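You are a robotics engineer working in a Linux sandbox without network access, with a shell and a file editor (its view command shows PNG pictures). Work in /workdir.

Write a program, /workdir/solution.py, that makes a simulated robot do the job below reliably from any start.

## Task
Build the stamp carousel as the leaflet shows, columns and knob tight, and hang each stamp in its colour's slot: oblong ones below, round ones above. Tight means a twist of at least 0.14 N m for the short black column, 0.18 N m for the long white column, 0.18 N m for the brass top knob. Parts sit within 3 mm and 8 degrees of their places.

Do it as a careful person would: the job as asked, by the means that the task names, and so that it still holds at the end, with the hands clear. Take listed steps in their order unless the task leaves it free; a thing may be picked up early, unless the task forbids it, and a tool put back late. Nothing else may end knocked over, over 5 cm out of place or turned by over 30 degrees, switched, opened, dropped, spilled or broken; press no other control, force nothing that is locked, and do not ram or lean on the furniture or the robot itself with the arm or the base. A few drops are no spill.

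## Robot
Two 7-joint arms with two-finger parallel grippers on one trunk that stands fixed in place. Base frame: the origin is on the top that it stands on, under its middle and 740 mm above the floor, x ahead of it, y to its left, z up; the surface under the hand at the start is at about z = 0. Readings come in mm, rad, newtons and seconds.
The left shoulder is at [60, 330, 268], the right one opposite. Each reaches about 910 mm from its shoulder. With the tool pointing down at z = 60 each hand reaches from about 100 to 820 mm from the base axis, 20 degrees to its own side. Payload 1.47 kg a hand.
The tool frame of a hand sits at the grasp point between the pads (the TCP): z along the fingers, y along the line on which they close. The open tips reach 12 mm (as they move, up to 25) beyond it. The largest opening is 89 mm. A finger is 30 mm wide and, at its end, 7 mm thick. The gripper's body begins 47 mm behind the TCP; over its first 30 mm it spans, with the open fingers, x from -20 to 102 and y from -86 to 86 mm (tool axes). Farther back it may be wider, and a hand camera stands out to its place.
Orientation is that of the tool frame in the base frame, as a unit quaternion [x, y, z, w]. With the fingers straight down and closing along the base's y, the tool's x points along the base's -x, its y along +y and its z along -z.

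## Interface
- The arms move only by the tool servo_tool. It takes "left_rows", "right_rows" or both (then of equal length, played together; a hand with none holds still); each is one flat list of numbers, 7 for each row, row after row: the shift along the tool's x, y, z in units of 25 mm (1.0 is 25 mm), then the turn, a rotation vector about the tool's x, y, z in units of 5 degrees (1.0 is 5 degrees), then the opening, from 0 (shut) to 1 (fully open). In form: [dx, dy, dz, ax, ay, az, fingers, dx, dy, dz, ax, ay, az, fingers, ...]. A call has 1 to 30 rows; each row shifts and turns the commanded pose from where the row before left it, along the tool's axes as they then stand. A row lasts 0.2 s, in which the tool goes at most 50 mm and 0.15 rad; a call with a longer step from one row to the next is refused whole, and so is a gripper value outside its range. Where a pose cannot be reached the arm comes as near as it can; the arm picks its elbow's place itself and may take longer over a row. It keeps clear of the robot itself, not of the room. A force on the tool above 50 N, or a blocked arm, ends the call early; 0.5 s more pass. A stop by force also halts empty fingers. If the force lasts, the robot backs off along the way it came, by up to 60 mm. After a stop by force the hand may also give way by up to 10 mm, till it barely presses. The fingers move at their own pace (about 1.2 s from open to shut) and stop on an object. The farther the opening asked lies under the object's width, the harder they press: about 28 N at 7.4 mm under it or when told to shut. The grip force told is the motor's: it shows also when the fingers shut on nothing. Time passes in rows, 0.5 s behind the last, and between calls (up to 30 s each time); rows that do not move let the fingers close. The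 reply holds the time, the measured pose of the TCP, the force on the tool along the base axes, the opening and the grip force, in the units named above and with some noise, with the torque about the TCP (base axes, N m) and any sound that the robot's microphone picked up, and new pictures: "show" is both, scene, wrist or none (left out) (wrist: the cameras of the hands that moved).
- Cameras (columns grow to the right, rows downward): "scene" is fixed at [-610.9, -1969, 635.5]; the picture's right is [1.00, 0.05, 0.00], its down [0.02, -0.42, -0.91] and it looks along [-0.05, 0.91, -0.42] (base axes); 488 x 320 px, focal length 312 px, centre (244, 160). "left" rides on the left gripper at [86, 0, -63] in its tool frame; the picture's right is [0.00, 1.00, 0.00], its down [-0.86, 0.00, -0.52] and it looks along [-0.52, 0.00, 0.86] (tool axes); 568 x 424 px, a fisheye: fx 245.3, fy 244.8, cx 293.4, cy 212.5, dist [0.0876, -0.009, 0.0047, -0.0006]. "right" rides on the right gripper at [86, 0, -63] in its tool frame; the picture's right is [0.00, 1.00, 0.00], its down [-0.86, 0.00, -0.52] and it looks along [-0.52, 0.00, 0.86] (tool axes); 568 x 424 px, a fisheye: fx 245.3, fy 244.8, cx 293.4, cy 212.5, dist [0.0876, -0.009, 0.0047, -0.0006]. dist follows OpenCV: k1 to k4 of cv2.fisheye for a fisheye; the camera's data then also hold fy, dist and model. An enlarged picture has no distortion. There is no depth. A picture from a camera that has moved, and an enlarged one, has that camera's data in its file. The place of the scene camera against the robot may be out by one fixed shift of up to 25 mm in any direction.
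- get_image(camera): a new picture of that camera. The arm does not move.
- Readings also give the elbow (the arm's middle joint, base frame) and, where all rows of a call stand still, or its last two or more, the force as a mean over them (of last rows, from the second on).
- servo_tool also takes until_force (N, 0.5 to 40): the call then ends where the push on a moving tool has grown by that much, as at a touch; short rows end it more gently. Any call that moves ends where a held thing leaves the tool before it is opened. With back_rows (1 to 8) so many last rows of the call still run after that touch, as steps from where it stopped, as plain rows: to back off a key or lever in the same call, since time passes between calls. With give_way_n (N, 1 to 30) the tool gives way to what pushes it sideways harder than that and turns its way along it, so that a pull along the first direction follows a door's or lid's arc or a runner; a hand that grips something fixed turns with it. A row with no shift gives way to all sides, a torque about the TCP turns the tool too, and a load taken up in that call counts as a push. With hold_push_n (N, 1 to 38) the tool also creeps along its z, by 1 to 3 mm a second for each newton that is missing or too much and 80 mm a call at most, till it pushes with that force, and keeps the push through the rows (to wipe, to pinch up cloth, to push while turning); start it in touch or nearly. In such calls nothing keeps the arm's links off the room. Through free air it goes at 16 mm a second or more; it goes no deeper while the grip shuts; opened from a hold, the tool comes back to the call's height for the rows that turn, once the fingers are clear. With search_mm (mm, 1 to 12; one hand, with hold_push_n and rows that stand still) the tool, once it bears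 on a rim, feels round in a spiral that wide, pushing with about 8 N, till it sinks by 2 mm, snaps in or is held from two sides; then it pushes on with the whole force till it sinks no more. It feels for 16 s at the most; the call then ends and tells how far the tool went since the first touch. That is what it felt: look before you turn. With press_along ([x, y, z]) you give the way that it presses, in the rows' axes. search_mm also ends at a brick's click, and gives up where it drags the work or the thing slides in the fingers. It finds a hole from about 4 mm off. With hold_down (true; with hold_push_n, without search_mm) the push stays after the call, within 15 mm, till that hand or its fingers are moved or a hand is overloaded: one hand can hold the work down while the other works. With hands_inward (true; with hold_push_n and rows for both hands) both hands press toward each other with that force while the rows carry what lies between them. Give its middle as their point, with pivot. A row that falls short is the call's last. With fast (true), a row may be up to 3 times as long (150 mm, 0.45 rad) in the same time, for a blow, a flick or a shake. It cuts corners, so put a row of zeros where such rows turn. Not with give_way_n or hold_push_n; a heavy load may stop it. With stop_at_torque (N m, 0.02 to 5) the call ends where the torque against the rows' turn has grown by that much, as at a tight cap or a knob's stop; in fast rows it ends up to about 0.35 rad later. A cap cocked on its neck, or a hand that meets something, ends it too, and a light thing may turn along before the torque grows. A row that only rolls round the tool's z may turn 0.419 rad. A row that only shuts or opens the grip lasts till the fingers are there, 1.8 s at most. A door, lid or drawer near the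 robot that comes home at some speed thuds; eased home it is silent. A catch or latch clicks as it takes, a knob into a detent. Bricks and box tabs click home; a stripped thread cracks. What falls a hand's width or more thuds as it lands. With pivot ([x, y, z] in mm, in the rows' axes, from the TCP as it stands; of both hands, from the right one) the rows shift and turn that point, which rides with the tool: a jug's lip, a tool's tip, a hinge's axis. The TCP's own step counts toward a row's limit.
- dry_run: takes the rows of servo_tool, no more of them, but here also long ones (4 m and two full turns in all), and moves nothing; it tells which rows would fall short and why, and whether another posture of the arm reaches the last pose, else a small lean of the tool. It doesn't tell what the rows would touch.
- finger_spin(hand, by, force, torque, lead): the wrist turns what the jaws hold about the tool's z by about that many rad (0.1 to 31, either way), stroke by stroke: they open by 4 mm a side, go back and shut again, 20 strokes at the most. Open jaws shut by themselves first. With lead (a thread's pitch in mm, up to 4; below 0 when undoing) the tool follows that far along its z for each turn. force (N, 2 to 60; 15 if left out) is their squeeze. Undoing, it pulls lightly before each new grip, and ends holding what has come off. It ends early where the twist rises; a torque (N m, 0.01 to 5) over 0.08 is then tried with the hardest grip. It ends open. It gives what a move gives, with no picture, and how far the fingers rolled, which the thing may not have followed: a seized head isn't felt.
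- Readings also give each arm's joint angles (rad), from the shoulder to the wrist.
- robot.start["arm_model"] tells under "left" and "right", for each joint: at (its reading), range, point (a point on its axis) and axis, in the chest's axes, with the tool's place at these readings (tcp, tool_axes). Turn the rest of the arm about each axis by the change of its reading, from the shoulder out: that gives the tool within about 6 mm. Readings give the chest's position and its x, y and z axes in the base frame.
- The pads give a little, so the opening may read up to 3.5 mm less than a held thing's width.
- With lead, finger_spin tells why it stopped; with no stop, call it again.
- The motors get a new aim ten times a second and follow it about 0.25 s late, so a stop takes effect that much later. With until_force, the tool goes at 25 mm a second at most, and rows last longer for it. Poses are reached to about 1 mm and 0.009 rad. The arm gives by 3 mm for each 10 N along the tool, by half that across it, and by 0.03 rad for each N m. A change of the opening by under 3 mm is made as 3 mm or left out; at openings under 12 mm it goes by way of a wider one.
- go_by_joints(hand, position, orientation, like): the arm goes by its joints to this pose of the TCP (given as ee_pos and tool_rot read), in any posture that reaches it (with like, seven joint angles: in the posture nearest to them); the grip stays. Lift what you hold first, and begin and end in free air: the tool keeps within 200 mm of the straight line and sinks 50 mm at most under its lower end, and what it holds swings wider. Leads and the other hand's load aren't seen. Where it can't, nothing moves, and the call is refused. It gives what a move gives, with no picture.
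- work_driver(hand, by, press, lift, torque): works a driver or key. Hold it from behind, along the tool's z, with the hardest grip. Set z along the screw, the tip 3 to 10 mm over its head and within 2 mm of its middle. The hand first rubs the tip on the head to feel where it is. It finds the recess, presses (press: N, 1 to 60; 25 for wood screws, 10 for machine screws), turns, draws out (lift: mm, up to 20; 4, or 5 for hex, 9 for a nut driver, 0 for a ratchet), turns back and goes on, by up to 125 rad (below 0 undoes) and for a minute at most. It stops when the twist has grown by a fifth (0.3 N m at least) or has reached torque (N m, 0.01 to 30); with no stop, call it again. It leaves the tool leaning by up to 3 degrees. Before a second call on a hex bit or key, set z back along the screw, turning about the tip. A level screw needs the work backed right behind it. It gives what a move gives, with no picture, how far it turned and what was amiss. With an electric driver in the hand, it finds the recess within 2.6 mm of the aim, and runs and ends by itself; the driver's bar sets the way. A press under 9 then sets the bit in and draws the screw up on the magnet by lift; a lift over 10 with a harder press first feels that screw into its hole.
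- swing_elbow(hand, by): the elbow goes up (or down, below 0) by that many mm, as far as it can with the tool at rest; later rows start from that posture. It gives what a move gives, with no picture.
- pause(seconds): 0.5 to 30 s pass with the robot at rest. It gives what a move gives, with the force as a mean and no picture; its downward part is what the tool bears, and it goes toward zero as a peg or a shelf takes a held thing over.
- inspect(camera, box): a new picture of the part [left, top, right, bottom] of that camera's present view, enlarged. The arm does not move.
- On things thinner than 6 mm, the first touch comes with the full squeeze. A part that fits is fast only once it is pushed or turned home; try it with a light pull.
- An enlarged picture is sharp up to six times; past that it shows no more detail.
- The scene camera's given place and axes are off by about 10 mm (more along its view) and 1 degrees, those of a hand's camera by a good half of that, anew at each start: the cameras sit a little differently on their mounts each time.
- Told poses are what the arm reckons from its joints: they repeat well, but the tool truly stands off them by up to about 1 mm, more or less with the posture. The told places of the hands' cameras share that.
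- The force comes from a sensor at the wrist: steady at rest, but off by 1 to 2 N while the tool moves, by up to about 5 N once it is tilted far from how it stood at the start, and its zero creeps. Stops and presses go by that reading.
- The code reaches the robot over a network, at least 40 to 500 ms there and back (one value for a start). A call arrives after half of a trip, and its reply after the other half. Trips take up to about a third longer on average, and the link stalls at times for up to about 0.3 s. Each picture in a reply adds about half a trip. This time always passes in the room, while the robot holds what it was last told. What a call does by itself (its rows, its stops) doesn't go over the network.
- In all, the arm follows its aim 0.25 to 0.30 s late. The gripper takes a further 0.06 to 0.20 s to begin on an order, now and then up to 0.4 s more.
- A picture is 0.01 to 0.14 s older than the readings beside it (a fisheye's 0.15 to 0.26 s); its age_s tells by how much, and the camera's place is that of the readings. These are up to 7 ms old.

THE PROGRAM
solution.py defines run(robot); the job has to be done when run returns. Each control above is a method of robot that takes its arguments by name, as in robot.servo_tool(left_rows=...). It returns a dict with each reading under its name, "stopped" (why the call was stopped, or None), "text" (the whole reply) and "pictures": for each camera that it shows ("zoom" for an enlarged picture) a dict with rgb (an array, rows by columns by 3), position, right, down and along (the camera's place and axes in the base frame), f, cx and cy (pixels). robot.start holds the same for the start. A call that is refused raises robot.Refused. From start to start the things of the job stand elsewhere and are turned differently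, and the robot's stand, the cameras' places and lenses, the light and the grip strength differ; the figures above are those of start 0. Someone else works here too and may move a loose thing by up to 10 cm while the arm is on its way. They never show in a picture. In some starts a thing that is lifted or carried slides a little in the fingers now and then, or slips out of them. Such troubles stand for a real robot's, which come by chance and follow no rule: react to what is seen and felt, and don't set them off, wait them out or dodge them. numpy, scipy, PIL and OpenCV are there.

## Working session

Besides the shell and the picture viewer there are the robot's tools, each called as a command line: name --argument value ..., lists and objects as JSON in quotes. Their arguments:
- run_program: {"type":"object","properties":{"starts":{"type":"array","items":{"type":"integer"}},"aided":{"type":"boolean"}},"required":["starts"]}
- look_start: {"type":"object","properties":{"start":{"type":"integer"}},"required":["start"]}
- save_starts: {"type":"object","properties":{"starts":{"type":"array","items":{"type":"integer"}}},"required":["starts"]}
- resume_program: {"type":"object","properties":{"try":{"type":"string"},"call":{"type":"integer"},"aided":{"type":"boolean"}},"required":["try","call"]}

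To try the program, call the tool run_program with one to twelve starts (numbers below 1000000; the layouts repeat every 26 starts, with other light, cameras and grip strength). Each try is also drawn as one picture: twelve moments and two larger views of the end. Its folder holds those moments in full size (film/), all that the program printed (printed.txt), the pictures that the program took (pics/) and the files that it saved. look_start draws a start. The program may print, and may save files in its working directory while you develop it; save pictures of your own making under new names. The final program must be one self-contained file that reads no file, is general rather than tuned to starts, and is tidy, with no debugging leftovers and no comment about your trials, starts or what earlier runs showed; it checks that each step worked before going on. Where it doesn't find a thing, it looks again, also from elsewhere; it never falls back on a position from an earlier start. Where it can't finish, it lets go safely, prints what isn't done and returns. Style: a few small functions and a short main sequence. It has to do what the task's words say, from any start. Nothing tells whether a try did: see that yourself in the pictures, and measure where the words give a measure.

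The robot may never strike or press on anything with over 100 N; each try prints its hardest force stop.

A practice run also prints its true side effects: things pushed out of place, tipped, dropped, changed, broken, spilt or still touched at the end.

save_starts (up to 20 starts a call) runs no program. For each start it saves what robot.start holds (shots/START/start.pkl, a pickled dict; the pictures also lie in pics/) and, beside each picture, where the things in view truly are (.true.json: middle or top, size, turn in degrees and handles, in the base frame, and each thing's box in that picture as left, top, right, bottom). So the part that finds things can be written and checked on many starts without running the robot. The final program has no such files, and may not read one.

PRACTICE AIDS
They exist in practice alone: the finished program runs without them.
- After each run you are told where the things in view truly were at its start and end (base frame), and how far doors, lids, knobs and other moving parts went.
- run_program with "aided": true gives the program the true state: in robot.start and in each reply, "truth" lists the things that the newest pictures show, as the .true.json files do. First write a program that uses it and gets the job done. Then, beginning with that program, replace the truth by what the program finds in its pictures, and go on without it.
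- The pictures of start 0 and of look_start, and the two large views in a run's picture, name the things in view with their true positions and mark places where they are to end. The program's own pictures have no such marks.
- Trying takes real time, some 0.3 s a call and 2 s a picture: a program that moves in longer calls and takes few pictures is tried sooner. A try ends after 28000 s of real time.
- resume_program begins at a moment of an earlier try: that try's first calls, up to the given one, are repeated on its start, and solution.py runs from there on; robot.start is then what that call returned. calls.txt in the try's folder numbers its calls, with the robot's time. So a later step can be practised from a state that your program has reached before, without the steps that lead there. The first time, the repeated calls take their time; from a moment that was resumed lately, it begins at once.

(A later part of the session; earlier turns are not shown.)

run_program --starts '[464,450,451,452,454,455,457,458,459,460,490]'

```text
start 464: the program ran to its end; ended at 1625 s after 754 calls; force stops 0; side effects: none; picture: runs/083_start464/film.png
truly, at the start (base frame, mm): large slotted disc middle [241.0, 359.0, 8.0], turned -99.0 degrees; red oblong stamp middle [307.0, -228.0, 33.0], turned -78.0 degrees; orange oblong stamp middle [233.0, 193.0, 33.0], turned -24.0 degrees; yellow oblong stamp middle [224.0, -415.0, 33.0], turned 139.0 degrees; green oblong stamp middle [408.0, -192.0, 33.0], turned 175.0 degrees; teal oblong stamp middle [418.0, 32.0, 33.0], turned 18.0 degrees; blue oblong stamp middle [106.0, 8.0, 33.0], turned -17.0 degrees; purple oblong stamp middle [230.0, -353.0, 33.0], turned -3.0 degrees; black oblong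 stamp middle [295.0, -99.0, 33.0], turned -103.0 degrees; small slotted disc middle [512.0, 453.0, 8.0], turned -106.0 degrees; red round stamp middle [121.0, -67.0, 33.0], turned 116.0 degrees; white round stamp middle [37.0, -78.0, 33.0], turned 77.0 degrees; green round stamp middle [103.0, -230.0, 33.0], turned -80.0 degrees; yellow round stamp middle [242.0, -278.0, 33.0], turned -20.0 degrees; blue round stamp middle [296.0, -367.0, 33.0], turned -116.0 degrees; black round stamp middle [300.0, -299.0, 33.0], turned 13.0 degrees
truly, at the end (base frame, mm): large slotted disc middle [269.0, 62.0, 94.0], turned -89.0 degrees; red oblong stamp middle [269.0, -12.0, 79.0], turned 1.0 degrees; orange oblong stamp middle [322.0, 10.0, 79.0], turned 46.0 degrees; yellow oblong stamp middle [343.0, 63.0, 79.0], turned 90.0 degrees; green oblong stamp middle [320.0, 116.0, 79.0], turned 134.0 degrees; purple oblong stamp middle [194.0, 60.0, 79.0], turned -89.0 degrees; black oblong stamp middle [216.0, 8.0, 79.0], turned -44.0 degrees; small slotted disc middle [267.0, 62.0, 184.0], turned -88.0 degrees; red round stamp middle [269.0, 13.0, 169.0], turned -48.0 degrees; white round stamp middle [311.0, 39.0, 169.0], turned -17.0 degrees; green round stamp middle [309.0, 88.0, 169.0], turned -115.0 degrees; blue round stamp middle [224.0, 84.0, 169.0], turned 60.0 degrees; black round stamp middle [225.0, 35.0, 169.0], turned -171.0 degrees; short black column middle [268.0, 62.0, 67.0], turned -146.0 degrees; long white column middle [268.0, 62.0, 151.0], turned 136.0 degrees; brass top knob middle [268.0, 62.0, 207.0], turned -37.0 degrees
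truly, parts that move: first tall cupboard door turns from 0 (shut) to 90 (open) degrees: 0 at the start, 0 to 0 on the way, 0 at the end
Trying again: the green oblong stamp slipped out of the fingers.
The carousel is built and all stamps hang in their slots.

start 450: the program ran to its end; ended at 1679 s after 781 calls; force stops 0; side effects: none; picture: runs/083_start450/film.png
truly, at the start (base frame, mm): large slotted disc middle [254.0, 368.0, 8.0], turned 107.0 degrees; red oblong stamp middle [363.0, -236.0, 33.0], turned 83.0 degrees; orange oblong stamp middle [439.0, 139.0, 33.0], turned -152.0 degrees; yellow oblong stamp middle [435.0, -518.0, 33.0], turned -162.0 degrees; green oblong stamp middle [251.0, -513.0, 33.0], turned 132.0 degrees; teal oblong stamp middle [196.0, -88.0, 33.0], turned -82.0 degrees; blue oblong stamp middle [180.0, -466.0, 33.0], turned -102.0 degrees; purple oblong stamp middle [408.0, -105.0, 33.0], turned 139.0 degrees; black oblong stamp middle [465.0, -307.0, 33.0], turned 5.0 degrees; small slotted disc middle [549.0, 430.0, 8.0], turned 42.0 degrees; red round stamp middle [197.0, -291.0, 33.0], turned 102.0 degrees; white round stamp middle [300.0, -230.0, 33.0], turned 7.0 degrees; green round stamp middle [279.0, -312.0, 33.0], turned 153.0 degrees; yellow round stamp middle [451.0, -182.0, 33.0], turned -120.0 degrees; black round stamp middle [460.0, 37.0, 33.0], turned 11.0 degrees; short black column middle [331.0, 178.0, 13.0], turned -160.0 degrees
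truly, at the end (base frame, mm): large slotted disc middle [313.0, 6.0, 94.0], turned -90.0 degrees; red oblong stamp middle [313.0, -68.0, 79.0], turned 0.0 degrees; orange oblong stamp middle [365.0, -47.0, 79.0], turned 46.0 degrees; yellow oblong stamp middle [387.0, 7.0, 79.0], turned 88.0 degrees; green oblong stamp middle [366.0, 58.0, 79.0], turned 135.0 degrees; teal oblong stamp middle [314.0, 81.0, 79.0], turned 180.0 degrees; blue oblong stamp middle [260.0, 59.0, 79.0], turned -135.0 degrees; purple oblong stamp middle [238.0, 7.0, 79.0], turned -89.0 degrees; black oblong stamp middle [261.0, -46.0, 79.0], turned -45.0 degrees; small slotted disc middle [313.0, 6.0, 184.0], turned -91.0 degrees; red round stamp middle [312.0, -43.0, 169.0], turned 115.0 degrees; white round stamp middle [355.0, -19.0, 169.0], turned -30.0 degrees; green round stamp middle [356.0, 29.0, 169.0], turned -92.0 degrees; yellow round stamp middle [314.0, 55.0, 169.0], turned -35.0 degrees; blue round stamp middle [270.0, 31.0, 169.0], turned -116.0 degrees; black round stamp middle [270.0, -18.0, 169.0], turned -75.0 degrees
truly, parts that move: first tall cupboard door turns from 0 (shut) to 90 (open) degrees: 0 at the start, 0 to 0 on the way, 0 at the end
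Trying again: the long white column is not where it was.
The carousel is built and all stamps hang in their slots.

start 451: the program ran to its end; ended at 1769 s after 886 calls; force stops 0; side effects: none; picture: runs/083_start451/film.png
truly, at the start (base frame, mm): large slotted disc middle [245.0, 420.0, 8.0], turned 171.0 degrees; red oblong stamp middle [428.0, -188.0, 33.0], turned 158.0 degrees; orange oblong stamp middle [261.0, -17.0, 33.0], turned 31.0 degrees; yellow oblong stamp middle [477.0, -19.0, 33.0], turned -142.0 degrees; green oblong stamp middle [347.0, -148.0, 33.0], turned -97.0 degrees; teal oblong stamp middle [421.0, 254.0, 33.0], turned 168.0 degrees; blue oblong stamp middle [448.0, 195.0, 33.0], turned 87.0 degrees; purple oblong stamp middle [257.0, -148.0, 33.0], turned 85.0 degrees; black oblong stamp middle [180.0, -43.0, 33.0], turned 24.0 degrees; small slotted disc middle [514.0, 449.0, 8.0], turned -140.0 degrees; red round stamp middle [271.0, -221.0, 33.0], turned -20.0 degrees; white round stamp middle [487.0, -222.0, 33.0], turned -121.0 degrees; green round stamp middle [319.0, 2.0, 33.0], turned 18.0 degrees; yellow round stamp middle [201.0, -337.0, 33.0], turned 146.0 degrees; blue round stamp middle [326.0, -78.0, 33.0], turned -116.0 degrees; black round stamp middle [64.0, -129.0, 33.0], turned 92.0 degrees
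truly, at the end (base frame, mm): large slotted disc middle [317.0, 111.0, 94.0], turned -91.0 degrees; red oblong stamp middle [315.0, 37.0, 79.0], turned -1.0 degrees; orange oblong stamp middle [368.0, 58.0, 79.0], turned 44.0 degrees; yellow oblong stamp middle [390.0, 110.0, 79.0], turned 89.0 degrees; green oblong stamp middle [370.0, 163.0, 79.0], turned 134.0 degrees; teal oblong stamp middle [319.0, 186.0, 79.0], turned 179.0 degrees; blue oblong stamp middle [265.0, 164.0, 79.0], turned -136.0 degrees; purple oblong stamp middle [242.0, 113.0, 79.0], turned -92.0 degrees; black oblong stamp middle [263.0, 60.0, 79.0], turned -46.0 degrees; small slotted disc middle [315.0, 111.0, 184.0], turned -93.0 degrees; red round stamp middle [313.0, 62.0, 169.0], turned -140.0 degrees; white round stamp middle [357.0, 84.0, 169.0], turned -152.0 degrees; green round stamp middle [359.0, 134.0, 169.0], turned 33.0 degrees; yellow round stamp middle [319.0, 160.0, 169.0], turned -49.0 degrees; blue round stamp middle [275.0, 138.0, 169.0], turned -40.0 degrees; black round stamp middle [271.0, 89.0, 169.0], turned 43.0 degrees
truly, parts that move: first tall cupboard door turns from 0 (shut) to 90 (open) degrees: 0 at the start, 0 to 0 on the way, 0 at the end
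Trying again: the large disc is not where it was.
Trying again: there is no free way for the left arm.
Trying again: the teal oblong stamp does not seem to sit right.
The carousel is built and all stamps hang in their slots.

start 452: the program ran to its end; ended at 4491 s after 2068 calls; force stops 0; side effects: none; picture: runs/083_start452/film.png
truly, at the start (base frame, mm): large slotted disc middle [228.0, 511.0, 8.0], turned -36.0 degrees; red oblong stamp middle [454.0, -18.0, 33.0], turned 173.0 degrees; orange oblong stamp middle [432.0, 57.0, 33.0], turned -33.0 degrees; yellow oblong stamp middle [248.0, -94.0, 33.0], turned 2.0 degrees; green oblong stamp middle [189.0, 109.0, 33.0], turned -17.0 degrees; teal oblong stamp middle [332.0, 235.0, 33.0], turned -4.0 degrees; blue oblong stamp middle [380.0, -288.0, 33.0], turned 145.0 degrees; purple oblong stamp middle [414.0, -154.0, 33.0], turned -163.0 degrees; black oblong stamp middle [310.0, -90.0, 33.0], turned 118.0 degrees; small slotted disc middle [579.0, 540.0, 8.0], turned -1.0 degrees; red round stamp middle [442.0, -216.0, 33.0], turned 55.0 degrees; white round stamp middle [483.0, -343.0, 33.0], turned 157.0 degrees; green round stamp middle [374.0, -212.0, 33.0], turned -128.0 degrees; yellow round stamp middle [331.0, -365.0, 33.0], turned -133.0 degrees; blue round stamp middle [399.0, -87.0, 33.0], turned 118.0 degrees; black round stamp middle [459.0, -88.0, 33.0], turned -165.0 degrees
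truly, at the end (base frame, mm): large slotted disc middle [317.0, 111.0, 94.0], turned -90.0 degrees; red oblong stamp middle [317.0, 37.0, 79.0], turned 0.0 degrees; orange oblong stamp middle [370.0, 58.0, 79.0], turned 44.0 degrees; yellow oblong stamp middle [391.0, 110.0, 79.0], turned 91.0 degrees; green oblong stamp middle [371.0, 164.0, 79.0], turned 135.0 degrees; teal oblong stamp middle [317.0, 187.0, 79.0], turned 179.0 degrees; blue oblong stamp middle [265.0, 163.0, 79.0], turned -136.0 degrees; purple oblong stamp middle [243.0, 112.0, 79.0], turned -91.0 degrees; black oblong stamp middle [265.0, 59.0, 79.0], turned -47.0 degrees; small slotted disc middle [318.0, 111.0, 184.0], turned -91.0 degrees; red round stamp middle [318.0, 62.0, 169.0], turned -52.0 degrees; white round stamp middle [360.0, 86.0, 169.0], turned 142.0 degrees; green round stamp middle [361.0, 135.0, 169.0], turned -106.0 degrees; yellow round stamp middle [319.0, 160.0, 169.0], turned -31.0 degrees; blue round stamp middle [276.0, 136.0, 169.0], turned -114.0 degrees; black round stamp middle [275.0, 87.0, 169.0], turned -11.0 degrees
Trying again: the long white column slipped out of the fingers.
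Trying again: the long white column slipped out of the fingers.
Trying again: the small disc slipped out of the fingers.
Trying again: the brass knob has swung round in the fingers.
Trying again: the brass knob is not where it was.
Trying again: the brass knob is not where it was.
Trying again: the brass knob is not where it was.
The carousel is built and all stamps hang in their slots.

start 454: the program ran to its end; ended at 1839 s after 756 calls; force stops 0; side effects: none; picture: runs/083_start454/film.png
truly, at the start (base frame, mm): large slotted disc middle [255.0, 349.0, 8.0], turned 62.0 degrees; red oblong stamp middle [382.0, -353.0, 33.0], turned -14.0 degrees; orange oblong stamp middle [402.0, -215.0, 33.0], turned 27.0 degrees; yellow oblong stamp middle [129.0, -77.0, 33.0], turned -135.0 degrees; green oblong stamp middle [271.0, -332.0, 33.0], turned 178.0 degrees; teal oblong stamp middle [261.0, -272.0, 33.0], turned -106.0 degrees; blue oblong stamp middle [184.0, -8.0, 33.0], turned -87.0 degrees; purple oblong stamp middle [148.0, -160.0, 33.0], turned -58.0 degrees; black oblong stamp middle [351.0, -288.0, 33.0], turned -70.0 degrees; small slotted disc middle [515.0, 457.0, 8.0], turned -155.0 degrees; red round stamp middle [337.0, -465.0, 33.0], turned -97.0 degrees; white round stamp middle [240.0, -438.0, 33.0], turned -1.0 degrees; green round stamp middle [441.0, -365.0, 33.0], turned -84.0 degrees; yellow round stamp middle [397.0, -474.0, 33.0], turned 100.0 degrees; blue round stamp middle [459.0, -85.0, 33.0], turned 72.0 degrees; black round stamp middle [496.0, -216.0, 33.0], turned 83.0 degrees
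truly, at the end (base frame, mm): large slotted disc middle [318.0, 12.0, 94.0], turned -90.0 degrees; red oblong stamp middle [319.0, -63.0, 79.0], turned 0.0 degrees; orange oblong stamp middle [371.0, -41.0, 79.0], turned 45.0 degrees; yellow oblong stamp middle [392.0, 12.0, 79.0], turned 90.0 degrees; green oblong stamp middle [371.0, 63.0, 79.0], turned 134.0 degrees; teal oblong stamp middle [319.0, 86.0, 79.0], turned -179.0 degrees; blue oblong stamp middle [266.0, 64.0, 79.0], turned -135.0 degrees; purple oblong stamp middle [244.0, 12.0, 79.0], turned -89.0 degrees; black oblong stamp middle [266.0, -41.0, 79.0], turned -45.0 degrees; small slotted disc middle [318.0, 12.0, 184.0], turned -88.0 degrees; red round stamp middle [320.0, -37.0, 169.0], turned -158.0 degrees; white round stamp middle [362.0, -11.0, 169.0], turned 122.0 degrees; green round stamp middle [360.0, 38.0, 169.0], turned -47.0 degrees; yellow round stamp middle [316.0, 62.0, 169.0], turned -131.0 degrees; blue round stamp middle [274.0, 35.0, 169.0], turned -167.0 degrees; black round stamp middle [277.0, -15.0, 169.0], turned -64.0 degrees
Trying again: the large disc is not where it was.
Trying again: the small disc slipped out of the fingers.
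The carousel is built and all stamps hang in their slots.

start 455: the program ran to its end; ended at 1743 s after 860 calls; force stops 0; side effects: none; picture: runs/083_start455/film.png
truly, at the start (base frame, mm): large slotted disc middle [230.0, 209.0, 8.0], turned 176.0 degrees; red oblong stamp middle [167.0, -450.0, 33.0], turned 122.0 degrees; orange oblong stamp middle [453.0, 2.0, 33.0], turned 131.0 degrees; yellow oblong stamp middle [421.0, -240.0, 33.0], turned 116.0 degrees; green oblong stamp middle [232.0, -610.0, 33.0], turned -147.0 degrees; teal oblong stamp middle [272.0, -398.0, 33.0], turned -103.0 degrees; blue oblong stamp middle [454.0, -386.0, 33.0], turned 35.0 degrees; purple oblong stamp middle [224.0, -205.0, 33.0], turned -109.0 degrees; black oblong stamp middle [557.0, -439.0, 33.0], turned 81.0 degrees; small slotted disc middle [585.0, 270.0, 8.0], turned -15.0 degrees; red round stamp middle [488.0, -187.0, 33.0], turned 170.0 degrees; white round stamp middle [328.0, -366.0, 33.0], turned -43.0 degrees; green round stamp middle [100.0, -487.0, 33.0], turned -136.0 degrees; yellow round stamp middle [454.0, -298.0, 33.0], turned -90.0 degrees; blue round stamp middle [246.0, -480.0, 33.0], turned -159.0 degrees; black round stamp middle [248.0, -279.0, 33.0], turned 112.0 degrees
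truly, at the end (base frame, mm): large slotted disc middle [316.0, -90.0, 94.0], turned -92.0 degrees; red oblong stamp middle [314.0, -164.0, 79.0], turned -2.0 degrees; orange oblong stamp middle [367.0, -144.0, 79.0], turned 45.0 degrees; yellow oblong stamp middle [390.0, -93.0, 79.0], turned 88.0 degrees; green oblong stamp middle [370.0, -39.0, 79.0], turned 133.0 degrees; teal oblong stamp middle [318.0, -17.0, 79.0], turned 177.0 degrees; blue oblong stamp middle [264.0, -36.0, 79.0], turned -135.0 degrees; purple oblong stamp middle [242.0, -89.0, 79.0], turned -91.0 degrees; black oblong stamp middle [262.0, -141.0, 79.0], turned -46.0 degrees; small slotted disc middle [316.0, -90.0, 184.0], turned -94.0 degrees; red round stamp middle [313.0, -139.0, 169.0], turned 27.0 degrees; white round stamp middle [357.0, -118.0, 169.0], turned -54.0 degrees; green round stamp middle [361.0, -69.0, 169.0], turned -80.0 degrees; yellow round stamp middle [320.0, -41.0, 169.0], turned 5.0 degrees; blue round stamp middle [275.0, -62.0, 169.0], turned 42.0 degrees; black round stamp middle [271.0, -112.0, 169.0], turned 3.0 degrees
truly, parts that move: first tall cupboard door turns from 0 (shut) to 90 (open) degrees: 0 at the start, 0 to 0 on the way, 0 at the end
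Trying again: the short black column does not seem to sit right.
Trying again: the brass knob is not where it was.
The carousel is built and all stamps hang in their slots.

start 457: the program ran to its end; ended at 1536 s after 729 calls; force stops 0; side effects: none; picture: runs/083_start457/film.png
truly, at the start (base frame, mm): large slotted disc middle [245.0, 390.0, 8.0], turned -176.0 degrees; red oblong stamp middle [342.0, -259.0, 33.0], turned -71.0 degrees; orange oblong stamp middle [498.0, -76.0, 33.0], turned 135.0 degrees; yellow oblong stamp middle [307.0, -329.0, 33.0], turned -42.0 degrees; green oblong stamp middle [199.0, -120.0, 33.0], turned 82.0 degrees; teal oblong stamp middle [321.0, 206.0, 33.0], turned 113.0 degrees; blue oblong stamp middle [416.0, -141.0, 33.0], turned -128.0 degrees; purple oblong stamp middle [81.0, -178.0, 33.0], turned 38.0 degrees; black oblong stamp middle [494.0, -205.0, 33.0], turned -16.0 degrees; small slotted disc middle [465.0, 372.0, 8.0], turned -136.0 degrees; red round stamp middle [452.0, -457.0, 33.0], turned -135.0 degrees; white round stamp middle [194.0, -304.0, 33.0], turned -92.0 degrees; green round stamp middle [424.0, -219.0, 33.0], turned 92.0 degrees; yellow round stamp middle [335.0, -117.0, 33.0], turned 135.0 degrees; blue round stamp middle [360.0, 148.0, 33.0], turned 43.0 degrees; black round stamp middle [163.0, -411.0, 33.0], turned -155.0 degrees
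truly, at the end (base frame, mm): large slotted disc middle [318.0, 13.0, 94.0], turned -90.0 degrees; red oblong stamp middle [317.0, -61.0, 79.0], turned -1.0 degrees; orange oblong stamp middle [369.0, -40.0, 79.0], turned 46.0 degrees; yellow oblong stamp middle [392.0, 12.0, 79.0], turned 89.0 degrees; green oblong stamp middle [370.0, 65.0, 79.0], turned 135.0 degrees; teal oblong stamp middle [318.0, 87.0, 79.0], turned -180.0 degrees; blue oblong stamp middle [266.0, 66.0, 79.0], turned -135.0 degrees; purple oblong stamp middle [244.0, 12.0, 79.0], turned -91.0 degrees; black oblong stamp middle [265.0, -39.0, 79.0], turned -45.0 degrees; small slotted disc middle [318.0, 14.0, 184.0], turned -90.0 degrees; red round stamp middle [317.0, -35.0, 169.0], turned 153.0 degrees; white round stamp middle [360.0, -11.0, 169.0], turned -150.0 degrees; green round stamp middle [360.0, 38.0, 169.0], turned 120.0 degrees; yellow round stamp middle [318.0, 63.0, 169.0], turned -157.0 degrees; blue round stamp middle [275.0, 38.0, 169.0], turned 177.0 degrees; black round stamp middle [275.0, -11.0, 169.0], turned 79.0 degrees
truly, parts that move: first tall cupboard door turns from 0 (shut) to 90 (open) degrees: 0 at the start, 0 to 0 on the way, 0 at the end
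The carousel is built and all stamps hang in their slots.

start 458: the program ran to its end; ended at 1627 s after 724 calls; force stops 0; side effects: none; picture: runs/083_start458/film.png
truly, at the start (base frame, mm): large slotted disc middle [242.0, 369.0, 8.0], turned -97.0 degrees; red oblong stamp middle [246.0, -208.0, 33.0], turned -89.0 degrees; orange oblong stamp middle [117.0, -213.0, 33.0], turned -162.0 degrees; yellow oblong stamp middle [469.0, -29.0, 33.0], turned -112.0 degrees; green oblong stamp middle [196.0, -235.0, 33.0], turned 112.0 degrees; teal oblong stamp middle [294.0, -170.0, 33.0], turned 175.0 degrees; blue oblong stamp middle [341.0, 168.0, 33.0], turned 73.0 degrees; purple oblong stamp middle [527.0, -399.0, 33.0], turned -24.0 degrees; black oblong stamp middle [400.0, -242.0, 33.0], turned -44.0 degrees; small slotted disc middle [504.0, 415.0, 8.0], turned 38.0 degrees; red round stamp middle [300.0, -255.0, 33.0], turned -125.0 degrees; white round stamp middle [244.0, -377.0, 33.0], turned 147.0 degrees; green round stamp middle [326.0, -441.0, 33.0], turned 66.0 degrees; yellow round stamp middle [408.0, -343.0, 33.0], turned 31.0 degrees; blue round stamp middle [454.0, -161.0, 33.0], turned -163.0 degrees; black round stamp middle [278.0, -101.0, 33.0], turned -52.0 degrees
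truly, at the end (base frame, mm): large slotted disc middle [318.0, 11.0, 94.0], turned -91.0 degrees; red oblong stamp middle [315.0, -63.0, 79.0], turned -2.0 degrees; orange oblong stamp middle [369.0, -43.0, 79.0], turned 43.0 degrees; yellow oblong stamp middle [392.0, 10.0, 79.0], turned 90.0 degrees; green oblong stamp middle [371.0, 64.0, 79.0], turned 134.0 degrees; teal oblong stamp middle [319.0, 85.0, 79.0], turned 180.0 degrees; blue oblong stamp middle [267.0, 65.0, 79.0], turned -138.0 degrees; purple oblong stamp middle [244.0, 12.0, 79.0], turned -92.0 degrees; black oblong stamp middle [264.0, -40.0, 79.0], turned -47.0 degrees; small slotted disc middle [317.0, 12.0, 184.0], turned -92.0 degrees; red round stamp middle [315.0, -37.0, 169.0], turned 126.0 degrees; white round stamp middle [358.0, -15.0, 169.0], turned -96.0 degrees; green round stamp middle [361.0, 35.0, 169.0], turned 116.0 degrees; yellow round stamp middle [319.0, 62.0, 169.0], turned 131.0 degrees; blue round stamp middle [276.0, 38.0, 169.0], turned -25.0 degrees; black round stamp middle [274.0, -11.0, 169.0], turned -162.0 degrees
truly, parts that move: first tall cupboard door turns from 0 (shut) to 90 (open) degrees: 0 at the start, 0 to 0 on the way, 0 at the end
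The carousel is built and all stamps hang in their slots.

start 459: the program ran to its end; ended at 1688 s after 741 calls; force stops 0; side effects: none; picture: runs/083_start459/film.png
truly, at the start (base frame, mm): large slotted disc middle [298.0, 436.0, 8.0], turned -111.0 degrees; red oblong stamp middle [262.0, -185.0, 33.0], turned -17.0 degrees; orange oblong stamp middle [454.0, -71.0, 33.0], turned 0.0 degrees; yellow oblong stamp middle [180.0, 175.0, 33.0], turned -164.0 degrees; green oblong stamp middle [141.0, -26.0, 33.0], turned 58.0 degrees; teal oblong stamp middle [296.0, 241.0, 33.0], turned 37.0 degrees; blue oblong stamp middle [410.0, -13.0, 33.0], turned -11.0 degrees; purple oblong stamp middle [350.0, -132.0, 33.0], turned 168.0 degrees; black oblong stamp middle [225.0, -388.0, 33.0], turned -72.0 degrees; small slotted disc middle [613.0, 552.0, 8.0], turned -80.0 degrees; red round stamp middle [432.0, -377.0, 33.0], turned -30.0 degrees; white round stamp middle [439.0, 156.0, 33.0], turned 8.0 degrees; green round stamp middle [200.0, -70.0, 33.0], turned -55.0 degrees; yellow round stamp middle [387.0, -80.0, 33.0], turned 158.0 degrees; blue round stamp middle [383.0, -276.0, 33.0], turned -103.0 degrees; black round stamp middle [175.0, -245.0, 33.0], turned 136.0 degrees
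truly, at the end (base frame, mm): large slotted disc middle [316.0, 113.0, 94.0], turned -89.0 degrees; red oblong stamp middle [316.0, 39.0, 79.0], turned 0.0 degrees; orange oblong stamp middle [369.0, 61.0, 79.0], turned 45.0 degrees; yellow oblong stamp middle [390.0, 113.0, 79.0], turned 94.0 degrees; teal oblong stamp middle [315.0, 187.0, 79.0], turned -179.0 degrees; blue oblong stamp middle [263.0, 165.0, 79.0], turned -136.0 degrees; purple oblong stamp middle [241.0, 112.0, 79.0], turned -90.0 degrees; black oblong stamp middle [265.0, 60.0, 79.0], turned -43.0 degrees; small slotted disc middle [317.0, 113.0, 184.0], turned -89.0 degrees; red round stamp middle [318.0, 64.0, 169.0], turned -113.0 degrees; white round stamp middle [359.0, 90.0, 169.0], turned -65.0 degrees; green round stamp middle [360.0, 138.0, 169.0], turned -71.0 degrees; yellow round stamp middle [317.0, 162.0, 169.0], turned -135.0 degrees; blue round stamp middle [274.0, 138.0, 169.0], turned 51.0 degrees; black round stamp middle [274.0, 88.0, 169.0], turned -79.0 degrees; short black column middle [317.0, 113.0, 67.0], turned 151.0 degrees
The carousel is built and all stamps hang in their slots.

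start 460: the program ran to its end; ended at 2065 s after 875 calls; force stops 0; side effects: none; picture: runs/083_start460/film.png
truly, at the start (base frame, mm): large slotted disc middle [285.0, 471.0, 8.0], turned -97.0 degrees; red oblong stamp middle [242.0, 9.0, 33.0], turned -3.0 degrees; orange oblong stamp middle [295.0, 289.0, 33.0], turned 3.0 degrees; yellow oblong stamp middle [368.0, -212.0, 33.0], turned 36.0 degrees; green oblong stamp middle [360.0, -73.0, 33.0], turned -139.0 degrees; teal oblong stamp middle [280.0, -197.0, 33.0], turned 77.0 degrees; blue oblong stamp middle [461.0, 244.0, 33.0], turned -49.0 degrees; purple oblong stamp middle [434.0, 107.0, 33.0], turned 25.0 degrees; black oblong stamp middle [423.0, 46.0, 33.0], turned 6.0 degrees; small slotted disc middle [565.0, 512.0, 8.0], turned 95.0 degrees; red round stamp middle [197.0, -261.0, 33.0], turned 62.0 degrees; white round stamp middle [334.0, 22.0, 33.0], turned -28.0 degrees; green round stamp middle [156.0, -37.0, 33.0], turned -176.0 degrees; yellow round stamp middle [253.0, -299.0, 33.0], turned -116.0 degrees; blue round stamp middle [536.0, -221.0, 33.0], turned -45.0 degrees; black round stamp middle [481.0, 45.0, 33.0], turned 17.0 degrees
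truly, at the end (base frame, mm): large slotted disc middle [318.0, 163.0, 94.0], turned -91.0 degrees; red oblong stamp middle [316.0, 89.0, 79.0], turned -1.0 degrees; orange oblong stamp middle [370.0, 110.0, 79.0], turned 43.0 degrees; yellow oblong stamp middle [391.0, 163.0, 79.0], turned 89.0 degrees; green oblong stamp middle [371.0, 216.0, 79.0], turned 134.0 degrees; teal oblong stamp middle [319.0, 238.0, 79.0], turned 179.0 degrees; blue oblong stamp middle [265.0, 216.0, 79.0], turned -134.0 degrees; purple oblong stamp middle [244.0, 165.0, 79.0], turned -91.0 degrees; black oblong stamp middle [264.0, 111.0, 79.0], turned -46.0 degrees; small slotted disc middle [317.0, 162.0, 184.0], turned -89.0 degrees; red round stamp middle [318.0, 113.0, 169.0], turned 50.0 degrees; white round stamp middle [360.0, 138.0, 169.0], turned 7.0 degrees; green round stamp middle [359.0, 188.0, 169.0], turned 162.0 degrees; yellow round stamp middle [316.0, 212.0, 169.0], turned 100.0 degrees; blue round stamp middle [274.0, 187.0, 169.0], turned -59.0 degrees; black round stamp middle [274.0, 137.0, 169.0], turned -116.0 degrees
Trying again: the orange oblong stamp does not seem to sit right.
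Trying again: the yellow oblong stamp does not seem to sit right.
The carousel is built and all stamps hang in their slots.

start 490: the program ran to its end; ended at 2439 s after 1216 calls; force stops 0; side effects: none; picture: runs/083_start490/film.png
truly, at the start (base frame, mm): large slotted disc middle [241.0, 359.0, 8.0], turned -99.0 degrees; red oblong stamp middle [307.0, -228.0, 33.0], turned -78.0 degrees; orange oblong stamp middle [233.0, 193.0, 33.0], turned -24.0 degrees; yellow oblong stamp middle [224.0, -415.0, 33.0], turned 139.0 degrees; green oblong stamp middle [408.0, -192.0, 33.0], turned 175.0 degrees; teal oblong stamp middle [418.0, 32.0, 33.0], turned 18.0 degrees; blue oblong stamp middle [106.0, 8.0, 33.0], turned -17.0 degrees; purple oblong stamp middle [230.0, -353.0, 33.0], turned -3.0 degrees; black oblong stamp middle [295.0, -99.0, 33.0], turned -103.0 degrees; small slotted disc middle [512.0, 453.0, 8.0], turned -106.0 degrees; red round stamp middle [121.0, -67.0, 33.0], turned 116.0 degrees; white round stamp middle [37.0, -78.0, 33.0], turned 77.0 degrees; green round stamp middle [103.0, -230.0, 33.0], turned -80.0 degrees; yellow round stamp middle [242.0, -278.0, 33.0], turned -20.0 degrees; blue round stamp middle [296.0, -367.0, 33.0], turned -116.0 degrees; black round stamp middle [300.0, -299.0, 33.0], turned 13.0 degrees
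truly, at the end (base frame, mm): large slotted disc middle [268.0, 62.0, 94.0], turned -92.0 degrees; red oblong stamp middle [265.0, -12.0, 79.0], turned -4.0 degrees; orange oblong stamp middle [320.0, 7.0, 79.0], turned 43.0 degrees; yellow oblong stamp middle [342.0, 61.0, 79.0], turned 92.0 degrees; green oblong stamp middle [322.0, 113.0, 79.0], turned 134.0 degrees; teal oblong stamp middle [271.0, 136.0, 79.0], turned 179.0 degrees; blue oblong stamp middle [215.0, 117.0, 79.0], turned -136.0 degrees; purple oblong stamp middle [193.0, 63.0, 79.0], turned -94.0 degrees; black oblong stamp middle [213.0, 12.0, 79.0], turned -45.0 degrees; small slotted disc middle [267.0, 62.0, 184.0], turned -88.0 degrees; red round stamp middle [269.0, 12.0, 169.0], turned -45.0 degrees; white round stamp middle [311.0, 38.0, 169.0], turned -17.0 degrees; green round stamp middle [309.0, 87.0, 169.0], turned -115.0 degrees; yellow round stamp middle [266.0, 111.0, 169.0], turned 160.0 degrees; blue round stamp middle [225.0, 86.0, 169.0], turned 60.0 degrees; black round stamp middle [226.0, 36.0, 169.0], turned -170.0 degrees
d out of the fingers.
Trying again: the short black column slipped out of the fingers.
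Trying again: no hand gets at the blue oblong stamp.
Trying again: no hand gets at the blue oblong stamp.
Trying again: no hand gets at the blue oblong stamp.
Trying again: no hand gets at the blue oblong stamp.
Trying again: no hand gets at the blue oblong stamp.
Trying again: no hand gets at the blue oblong stamp.
Trying again: no hand gets at the blue oblong stamp.
Trying again: no hand gets at the blue oblong stamp.
Trying again: no hand gets at the blue oblong stamp.
Trying again: no hand gets at the blue oblong stamp.
Trying again: no hand gets at the blue oblong stamp.
Trying again: no hand gets at the blue oblong stamp.
Trying again: no hand gets at the blue oblong stamp.
Trying again: no hand gets at the blue oblong stamp.
Trying again: no hand gets at the blue oblong stamp.
Trying again: no hand gets at the blue oblong stamp.
Trying again: no hand gets at the blue oblong stamp.
Trying again: no hand gets at the blue oblong stamp.
Trying again: no hand gets at the blue oblong stamp.
Trying again: no hand gets at the blue oblong stamp.
Trying again: no hand gets at the blue oblong stamp.
Trying again: no hand gets at the blue oblong stamp.
Trying again: no hand gets at the blue oblong stamp.
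Trying again: no hand gets at the blue oblong stamp.
Trying again: no hand gets at the blue oblong stamp.
Trying again: no hand gets at the blue oblong stamp.
Trying again: no hand gets at the blue oblong stamp.
Trying again: no hand gets at the blue oblong stamp.
Trying again: no hand gets at the blue oblong stamp.
Trying again: no hand gets at the blue oblong stamp.
Trying again: no hand gets at the blue oblong stamp.
Trying again: no hand gets at the blue oblong stamp.
Trying again: no hand gets at the blue oblong stamp.
Trying again: no hand gets at the blue oblong stamp.
Trying again: no hand gets at the blue oblong stamp.
Trying again: no hand gets at the blue oblong stamp.
Trying again: no hand gets at the blue oblong stamp.
Trying again: no hand gets at the blue oblong stamp.
Trying again: no hand gets at the blue oblong stamp.
Trying again: no hand gets at the blue oblong stamp.
Trying again: no hand gets at the blue oblong stamp.
Trying again: no hand gets at the blue oblong stamp.
Trying again: no hand gets at the blue oblong stamp.
Trying again: no hand gets at the blue oblong stamp.
Trying again: no hand gets at the blue oblong stamp.
Not done: blue oblong stamp
```

```bash
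cd /workdir && ls runs/083_start490 && uniq -c runs/083_start490/printed.txt; cat t115.py; ls runs/083_start490/pics | tail -12; ls runs/083_start490/film
```

```text
calls.txt
film
film.png
pics
printed.txt
solution.py
      2 Trying again: the short black column slipped out of the fingers.
     45 Trying again: no hand gets at the blue oblong stamp.
      1 Not done: blue oblong stamp
import sys,glob,json,cv2,numpy as np
C={424:(315,11),425:(318,111),426:(317,109),427:(268,161),428:(318,13),429:(316,-91),430:(315,8),431:(316,13),432:(318,11),433:(317,112),434:(319,162),435:(318,62)}
ims=[]
for n,c in C.items():
    m=np.array([*c,185.]); best=None
    for j in sorted(glob.glob(f'runs/080_start{n}/pics/*.json'),key=lambda s:int(s.split('/')[-1].split('_')[0]))[-18:]:
        d=json.load(open(j)); e=np.array(d['position']); v=(m-e)/np.linalg.norm(m-e); s=v@np.array(d['along'])+v[2]*.1
        if best is None or s>best[0]: best=s,j,d
    _,j,d=best; e=np.array(d['position']); z=(m-e)/np.linalg.norm(m-e); x=np.cross(z,[0,0,1]); x/=np.linalg.norm(x); y=np.cross(z,x)
    g=np.mgrid[-95:95:320j,-95:95:320j]; P=m+g[1][...,None]*x+g[0][...,None]*y-e
    L=P@np.array([d['right'],d['down'],d['along']]).T; r=np.hypot(L[...,0],L[...,1]); th=np.arctan2(r,L[...,2]); k=d['dist']; td=th*(1+sum(k[i]*th**(2*i+2) for i in range(4)))
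    u=d['cx']+d.get('fx',d.get('f'))*td*L[...,0]/r; w=d['cy']+d['fy']*td*L[...,1]/r
    im=cv2.remap(cv2.imread(glob.glob(j[:-4]+'[pj][np]g')[0]),np.float32(u),np.float32(w),cv2.INTER_CUBIC); im=cv2.convertScaleAbs(im,alpha=1.2); cv2.putText(im,str(n),(4,16),0,.55,(0,255,255),2); ims.append(im)
cv2.imwrite('v/a.png',np.vstack([np.hstack(ims[k:k+4]) for k in range(0,12,4)]))
980_left.json
980_left.png
984_left.json
984_left.png
987_left.json
987_left.png
990_left.json
990_left.png
994_left.json
994_left.png
998_left.json
998_left.png
00_0s.png
01_40s.png
02_120s.png
03_167s.png
04_355s.png
05_490s.png
06_834s.png
07_1185s.png
08_1460s.png
09_1709s.png
10_2106s.png
11_2439s.png
```

View /workdir/runs/083_start490/film.png

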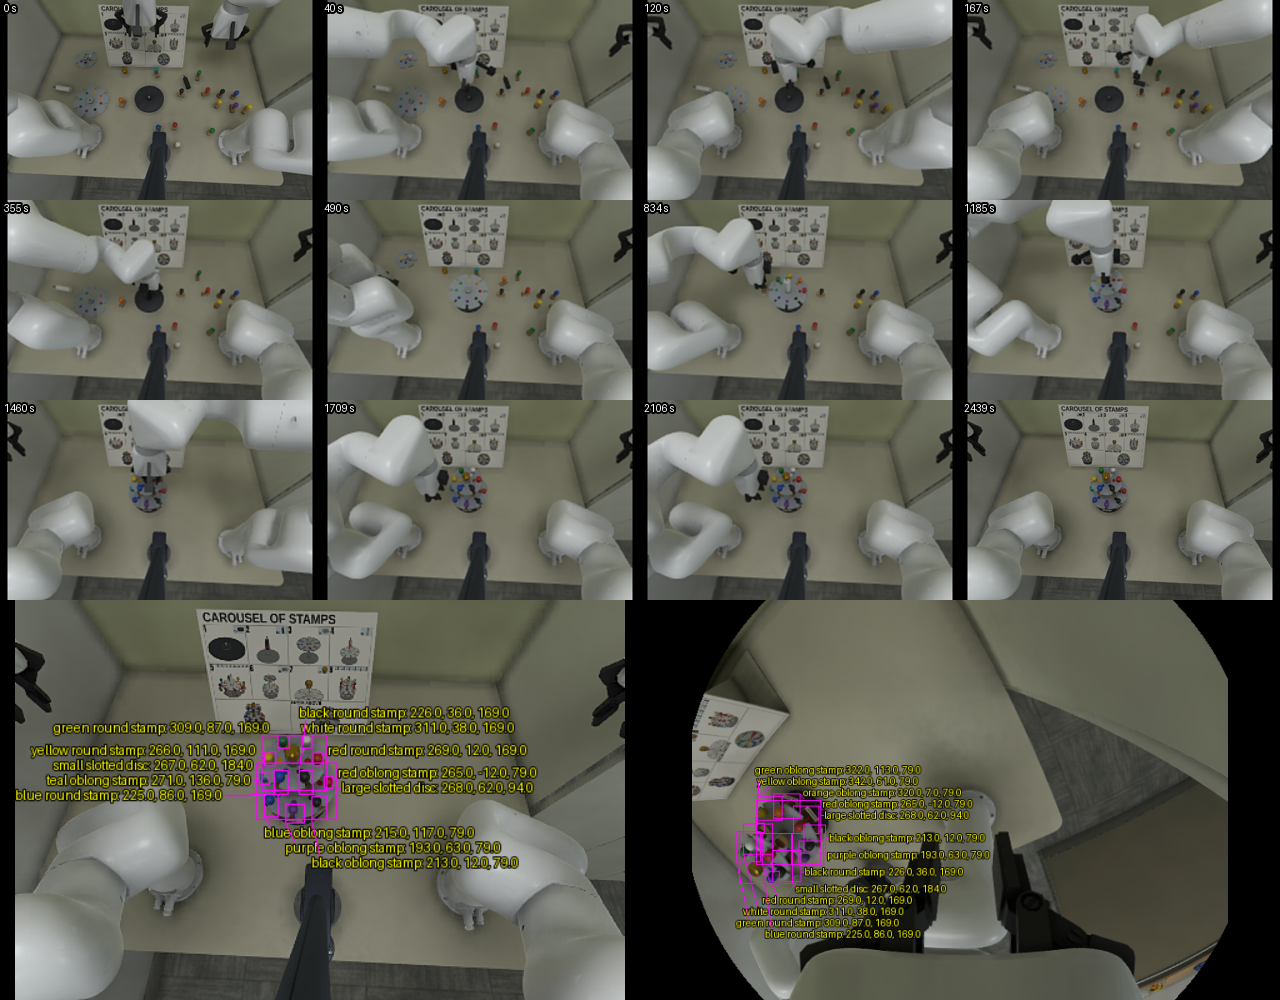

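```bash
cd /workdir && cat > t130.py <<'E'
import numpy as np
N=None
R={
464:((269,62,-89),[(269,-12,1),(322,10,46),(343,63,90),(320,116,134),N,N,(194,60,-89),(216,8,-44)],(267,62,-88),[(269,13),(311,39),(309,88),N,(224,84),(225,35)]),
450:((313,6,-90),[(313,-68,0),(365,-47,46),(387,7,88),(366,58,135),(314,81,180),(260,59,-135),(238,7,-89),(261,-46,-45)],(313,6,-91),[(312,-43),(355,-19),(356,29),(314,55),(270,31),(270,-18)]),
451:((317,111,-91),[(315,37,-1),(368,58,44),(390,110,89),(370,163,134),(319,186,179),(265,164,-136),(242,113,-92),(263,60,-46)],(315,111,-93),[(313,62),(357,84),(359,134),(319,160),(275,138),(271,89)]),
452:((317,111,-90),[(317,37,0),(370,58,44),(391,110,91),(371,164,135),(317,187,179),(265,163,-136),(243,112,-91),(265,59,-47)],(318,111,-91),[(318,62),(360,86),(361,135),(319,160),(276,136),(275,87)]),
454:((318,12,-90),[(319,-63,0),(371,-41,45),(392,12,90),(371,63,134),(319,86,-179),(266,64,-135),(244,12,-89),(266,-41,-45)],(318,12,-88),[(320,-37),(362,-11),(360,38),(316,62),(274,35),(277,-15)]),
455:((316,-90,-92),[(314,-164,-2),(367,-144,45),(390,-93,88),(370,-39,133),(318,-17,177),(264,-36,-135),(242,-89,-91),(262,-141,-46)],(316,-90,-94),[(313,-139),(357,-118),(361,-69),(320,-41),(275,-62),(271,-112)]),
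457:((318,13,-90),[(317,-61,-1),(369,-40,46),(392,12,89),(370,65,135),(318,87,-180),(266,66,-135),(244,12,-91),(265,-39,-45)],(318,14,-90),[(317,-35),(360,-11),(360,38),(318,63),(275,38),(275,-11)]),
458:((318,11,-91),[(315,-63,-2),(369,-43,43),(392,10,90),(371,64,134),(319,85,180),(267,65,-138),(244,12,-92),(264,-40,-47)],(317,12,-92),[(315,-37),(358,-15),(361,35),(319,62),(276,38),(274,-11)]),
459:((316,113,-89),[(316,39,0),(369,61,45),(390,113,94),N,(315,187,-179),(263,165,-136),(241,112,-90),(265,60,-43)],(317,113,-89),[(318,64),(359,90),(360,138),(317,162),(274,138),(274,88)]),
460:((318,163,-91),[(316,89,-1),(370,110,43),(391,163,89),(371,216,134),(319,238,179),(265,216,-134),(244,165,-91),(264,111,-46)],(317,162,-89),[(318,113),(360,138),(359,188),(316,212),(274,187),(274,137)]),
490:((268,62,-92),[(265,-12,-4),(320,7,43),(342,61,92),(322,113,134),(271,136,179),(215,117,-136),(193,63,-94),(213,12,-45)],(267,62,-88),[(269,12),(311,38),(309,87),(266,111),(225,86),(226,36)])}
for n,(L,O,S,Q) in R.items():
    f=lambda c,r,a,p:round(float(np.hypot(c[0]+r*np.cos(np.radians(a))-p[0],c[1]+r*np.sin(np.radians(a))-p[1])),1)
    print(n,'oblong mm',[f(L,74,L[2]+45*k,p) if p else N for k,p in enumerate(O)],'max deg',max(abs((p[2]-L[2]-90-45*k+180)%360-180) for k,p in enumerate(O) if p),'round max',max(f(S,49,S[2]+60*k,p) for k,p in enumerate(Q) if p),'discs deg',S[2]-L[2])
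E
python3 t130.py
sed -e 's/^C=.*/C={464:(268,62),450:(313,6),451:(316,111),452:(317,111),454:(318,12),455:(316,-90),457:(318,13),458:(318,11),459:(317,113),460:(318,163),490:(268,62)}/' -e 's/080_start/083_start/' -e 's/^cv2.imwrite/ims.append(ims[0]*0)\ncv2.imwrite/' -e 's#v/a.png#v/end083.png#' t115.py > t131.py && python3 t131.py; cmp solution.py runs/083_start490/solution.py && echo unchanged; tail -75 solution.py
```

```text
464 oblong mm [1.3, 0.6, 0.3, 0.9, None, None, 1.2, 1.8] max deg 2 round max 1.1 discs deg 1
450 oblong mm [0.0, 0.7, 1.0, 0.7, 1.4, 1.0, 1.4, 0.5] max deg 2 round max 1.0 discs deg -1
451 oblong mm [0.7, 0.5, 1.0, 0.6, 1.2, 0.6, 1.2, 0.9] max deg 1 round max 1.4 discs deg -2
452 oblong mm [0.0, 1.0, 1.0, 1.8, 2.0, 0.5, 1.0, 0.5] max deg 2 round max 0.9 discs deg -1
454 oblong mm [1.4, 1.0, 0.0, 1.5, 1.0, 0.5, 0.0, 0.7] max deg 1 round max 1.2 discs deg 2
455 oblong mm [0.6, 0.5, 0.4, 0.5, 1.1, 1.5, 1.6, 0.5] max deg 2 round max 1.1 discs deg -2
457 oblong mm [1.0, 1.5, 1.0, 0.5, 0.0, 0.7, 1.0, 0.7] max deg 1 round max 1.0 discs deg 0
458 oblong mm [1.7, 0.9, 0.3, 1.6, 0.3, 0.9, 0.3, 0.9] max deg 2 round max 1.2 discs deg -1
459 oblong mm [1.3, 0.6, 1.3, None, 0.3, 0.6, 1.1, 0.5] max deg 3 round max 1.3 discs deg 0
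460 oblong mm [0.7, 0.6, 1.6, 1.6, 1.1, 1.6, 0.7, 1.0] max deg 2 round max 1.3 discs deg 2
490 oblong mm [0.4, 1.8, 1.6, 0.5, 0.4, 2.7, 1.9, 1.0] max deg 4 round max 1.6 discs deg 4
unchanged
        set_right(cell, *plan)
    elif not hand:
        take(cell, choose_pick(cell, thing))
    elif hand.load is thing and hand.misfits < 2 and (plan := plan_seat(cell, hand, thing, hand.hold)):
        seat(cell, hand, *plan)
    elif hand.load is thing and hand.misfits < 2 and (plan := plan_handover(cell, hand)):
        hand_over(cell, hand, *plan)
    else:
        set_down(cell, hand)


def back_off(cell):
    """Draws the hands back from whatever went wrong, the empty one first."""
    for hand in sorted(cell.hands, key=lambda hand: bool(hand.load)):
        if hand.rest is not None and hand.pose.p[2] < 340:
            with suppress(Trouble):
                if not hand.load and hand.opening == 0:
                    hand.grip(hand.width + 14)
                hand.withdraw(40)


def attempt(cell, step, *arguments):
    """Runs a step; tells whether it went without trouble."""
    try:
        step(cell, *arguments)
    except Trouble as trouble:
        print(f'Trying again: {trouble}.')
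        back_off(cell)
        return False
    return True


def see_to(cell, thing):
    """Works on a thing till it is seated or too much has gone wrong."""
    steps = troubles = 0
    cell.kept_clear.clear()
    for hand in cell.hands:
        hand.barred.clear()
    while not thing.seated and steps < 40 and troubles < 15 and thing.sought < 4:
        steps, troubles = steps + 1, troubles + (not attempt(cell, advance, thing))


def follow_leaflet(cell):
    """Goes through the leaflet's steps, each only once the one before is done; tells whether it got to the end."""
    for _, group in groupby(cell.things, key=lambda thing: thing.hangs or thing.name):
        things = list(group)
        for thing in things:
            see_to(cell, thing)
        if not all(thing.seated for thing in things):
            return False
    return True


def build(cell):
    """Takes up what is left again and again, till a last look finds everything in its place."""
    for _ in range(4):
        if follow_leaflet(cell) and attempt(cell, check_all) and all(thing.seated for thing in cell.things):
            return


def leave(cell):
    if cell.carrier():
        set_down(cell, cell.carrier())
    for hand in cell.hands:
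        hand.park()


def run(robot):
    cell = Cell(robot)
    if any(attempt(cell, survey) for _ in range(3)):
        attempt(cell, make_room)
        build(cell)
        any(attempt(cell, leave) for _ in range(3))
    left = [thing.name for thing in cell.things if not thing.seated or thing.askew]
    print('Not done: ' + ', '.join(left) if left else 'The carousel is built and all stamps hang in their slots.')
```

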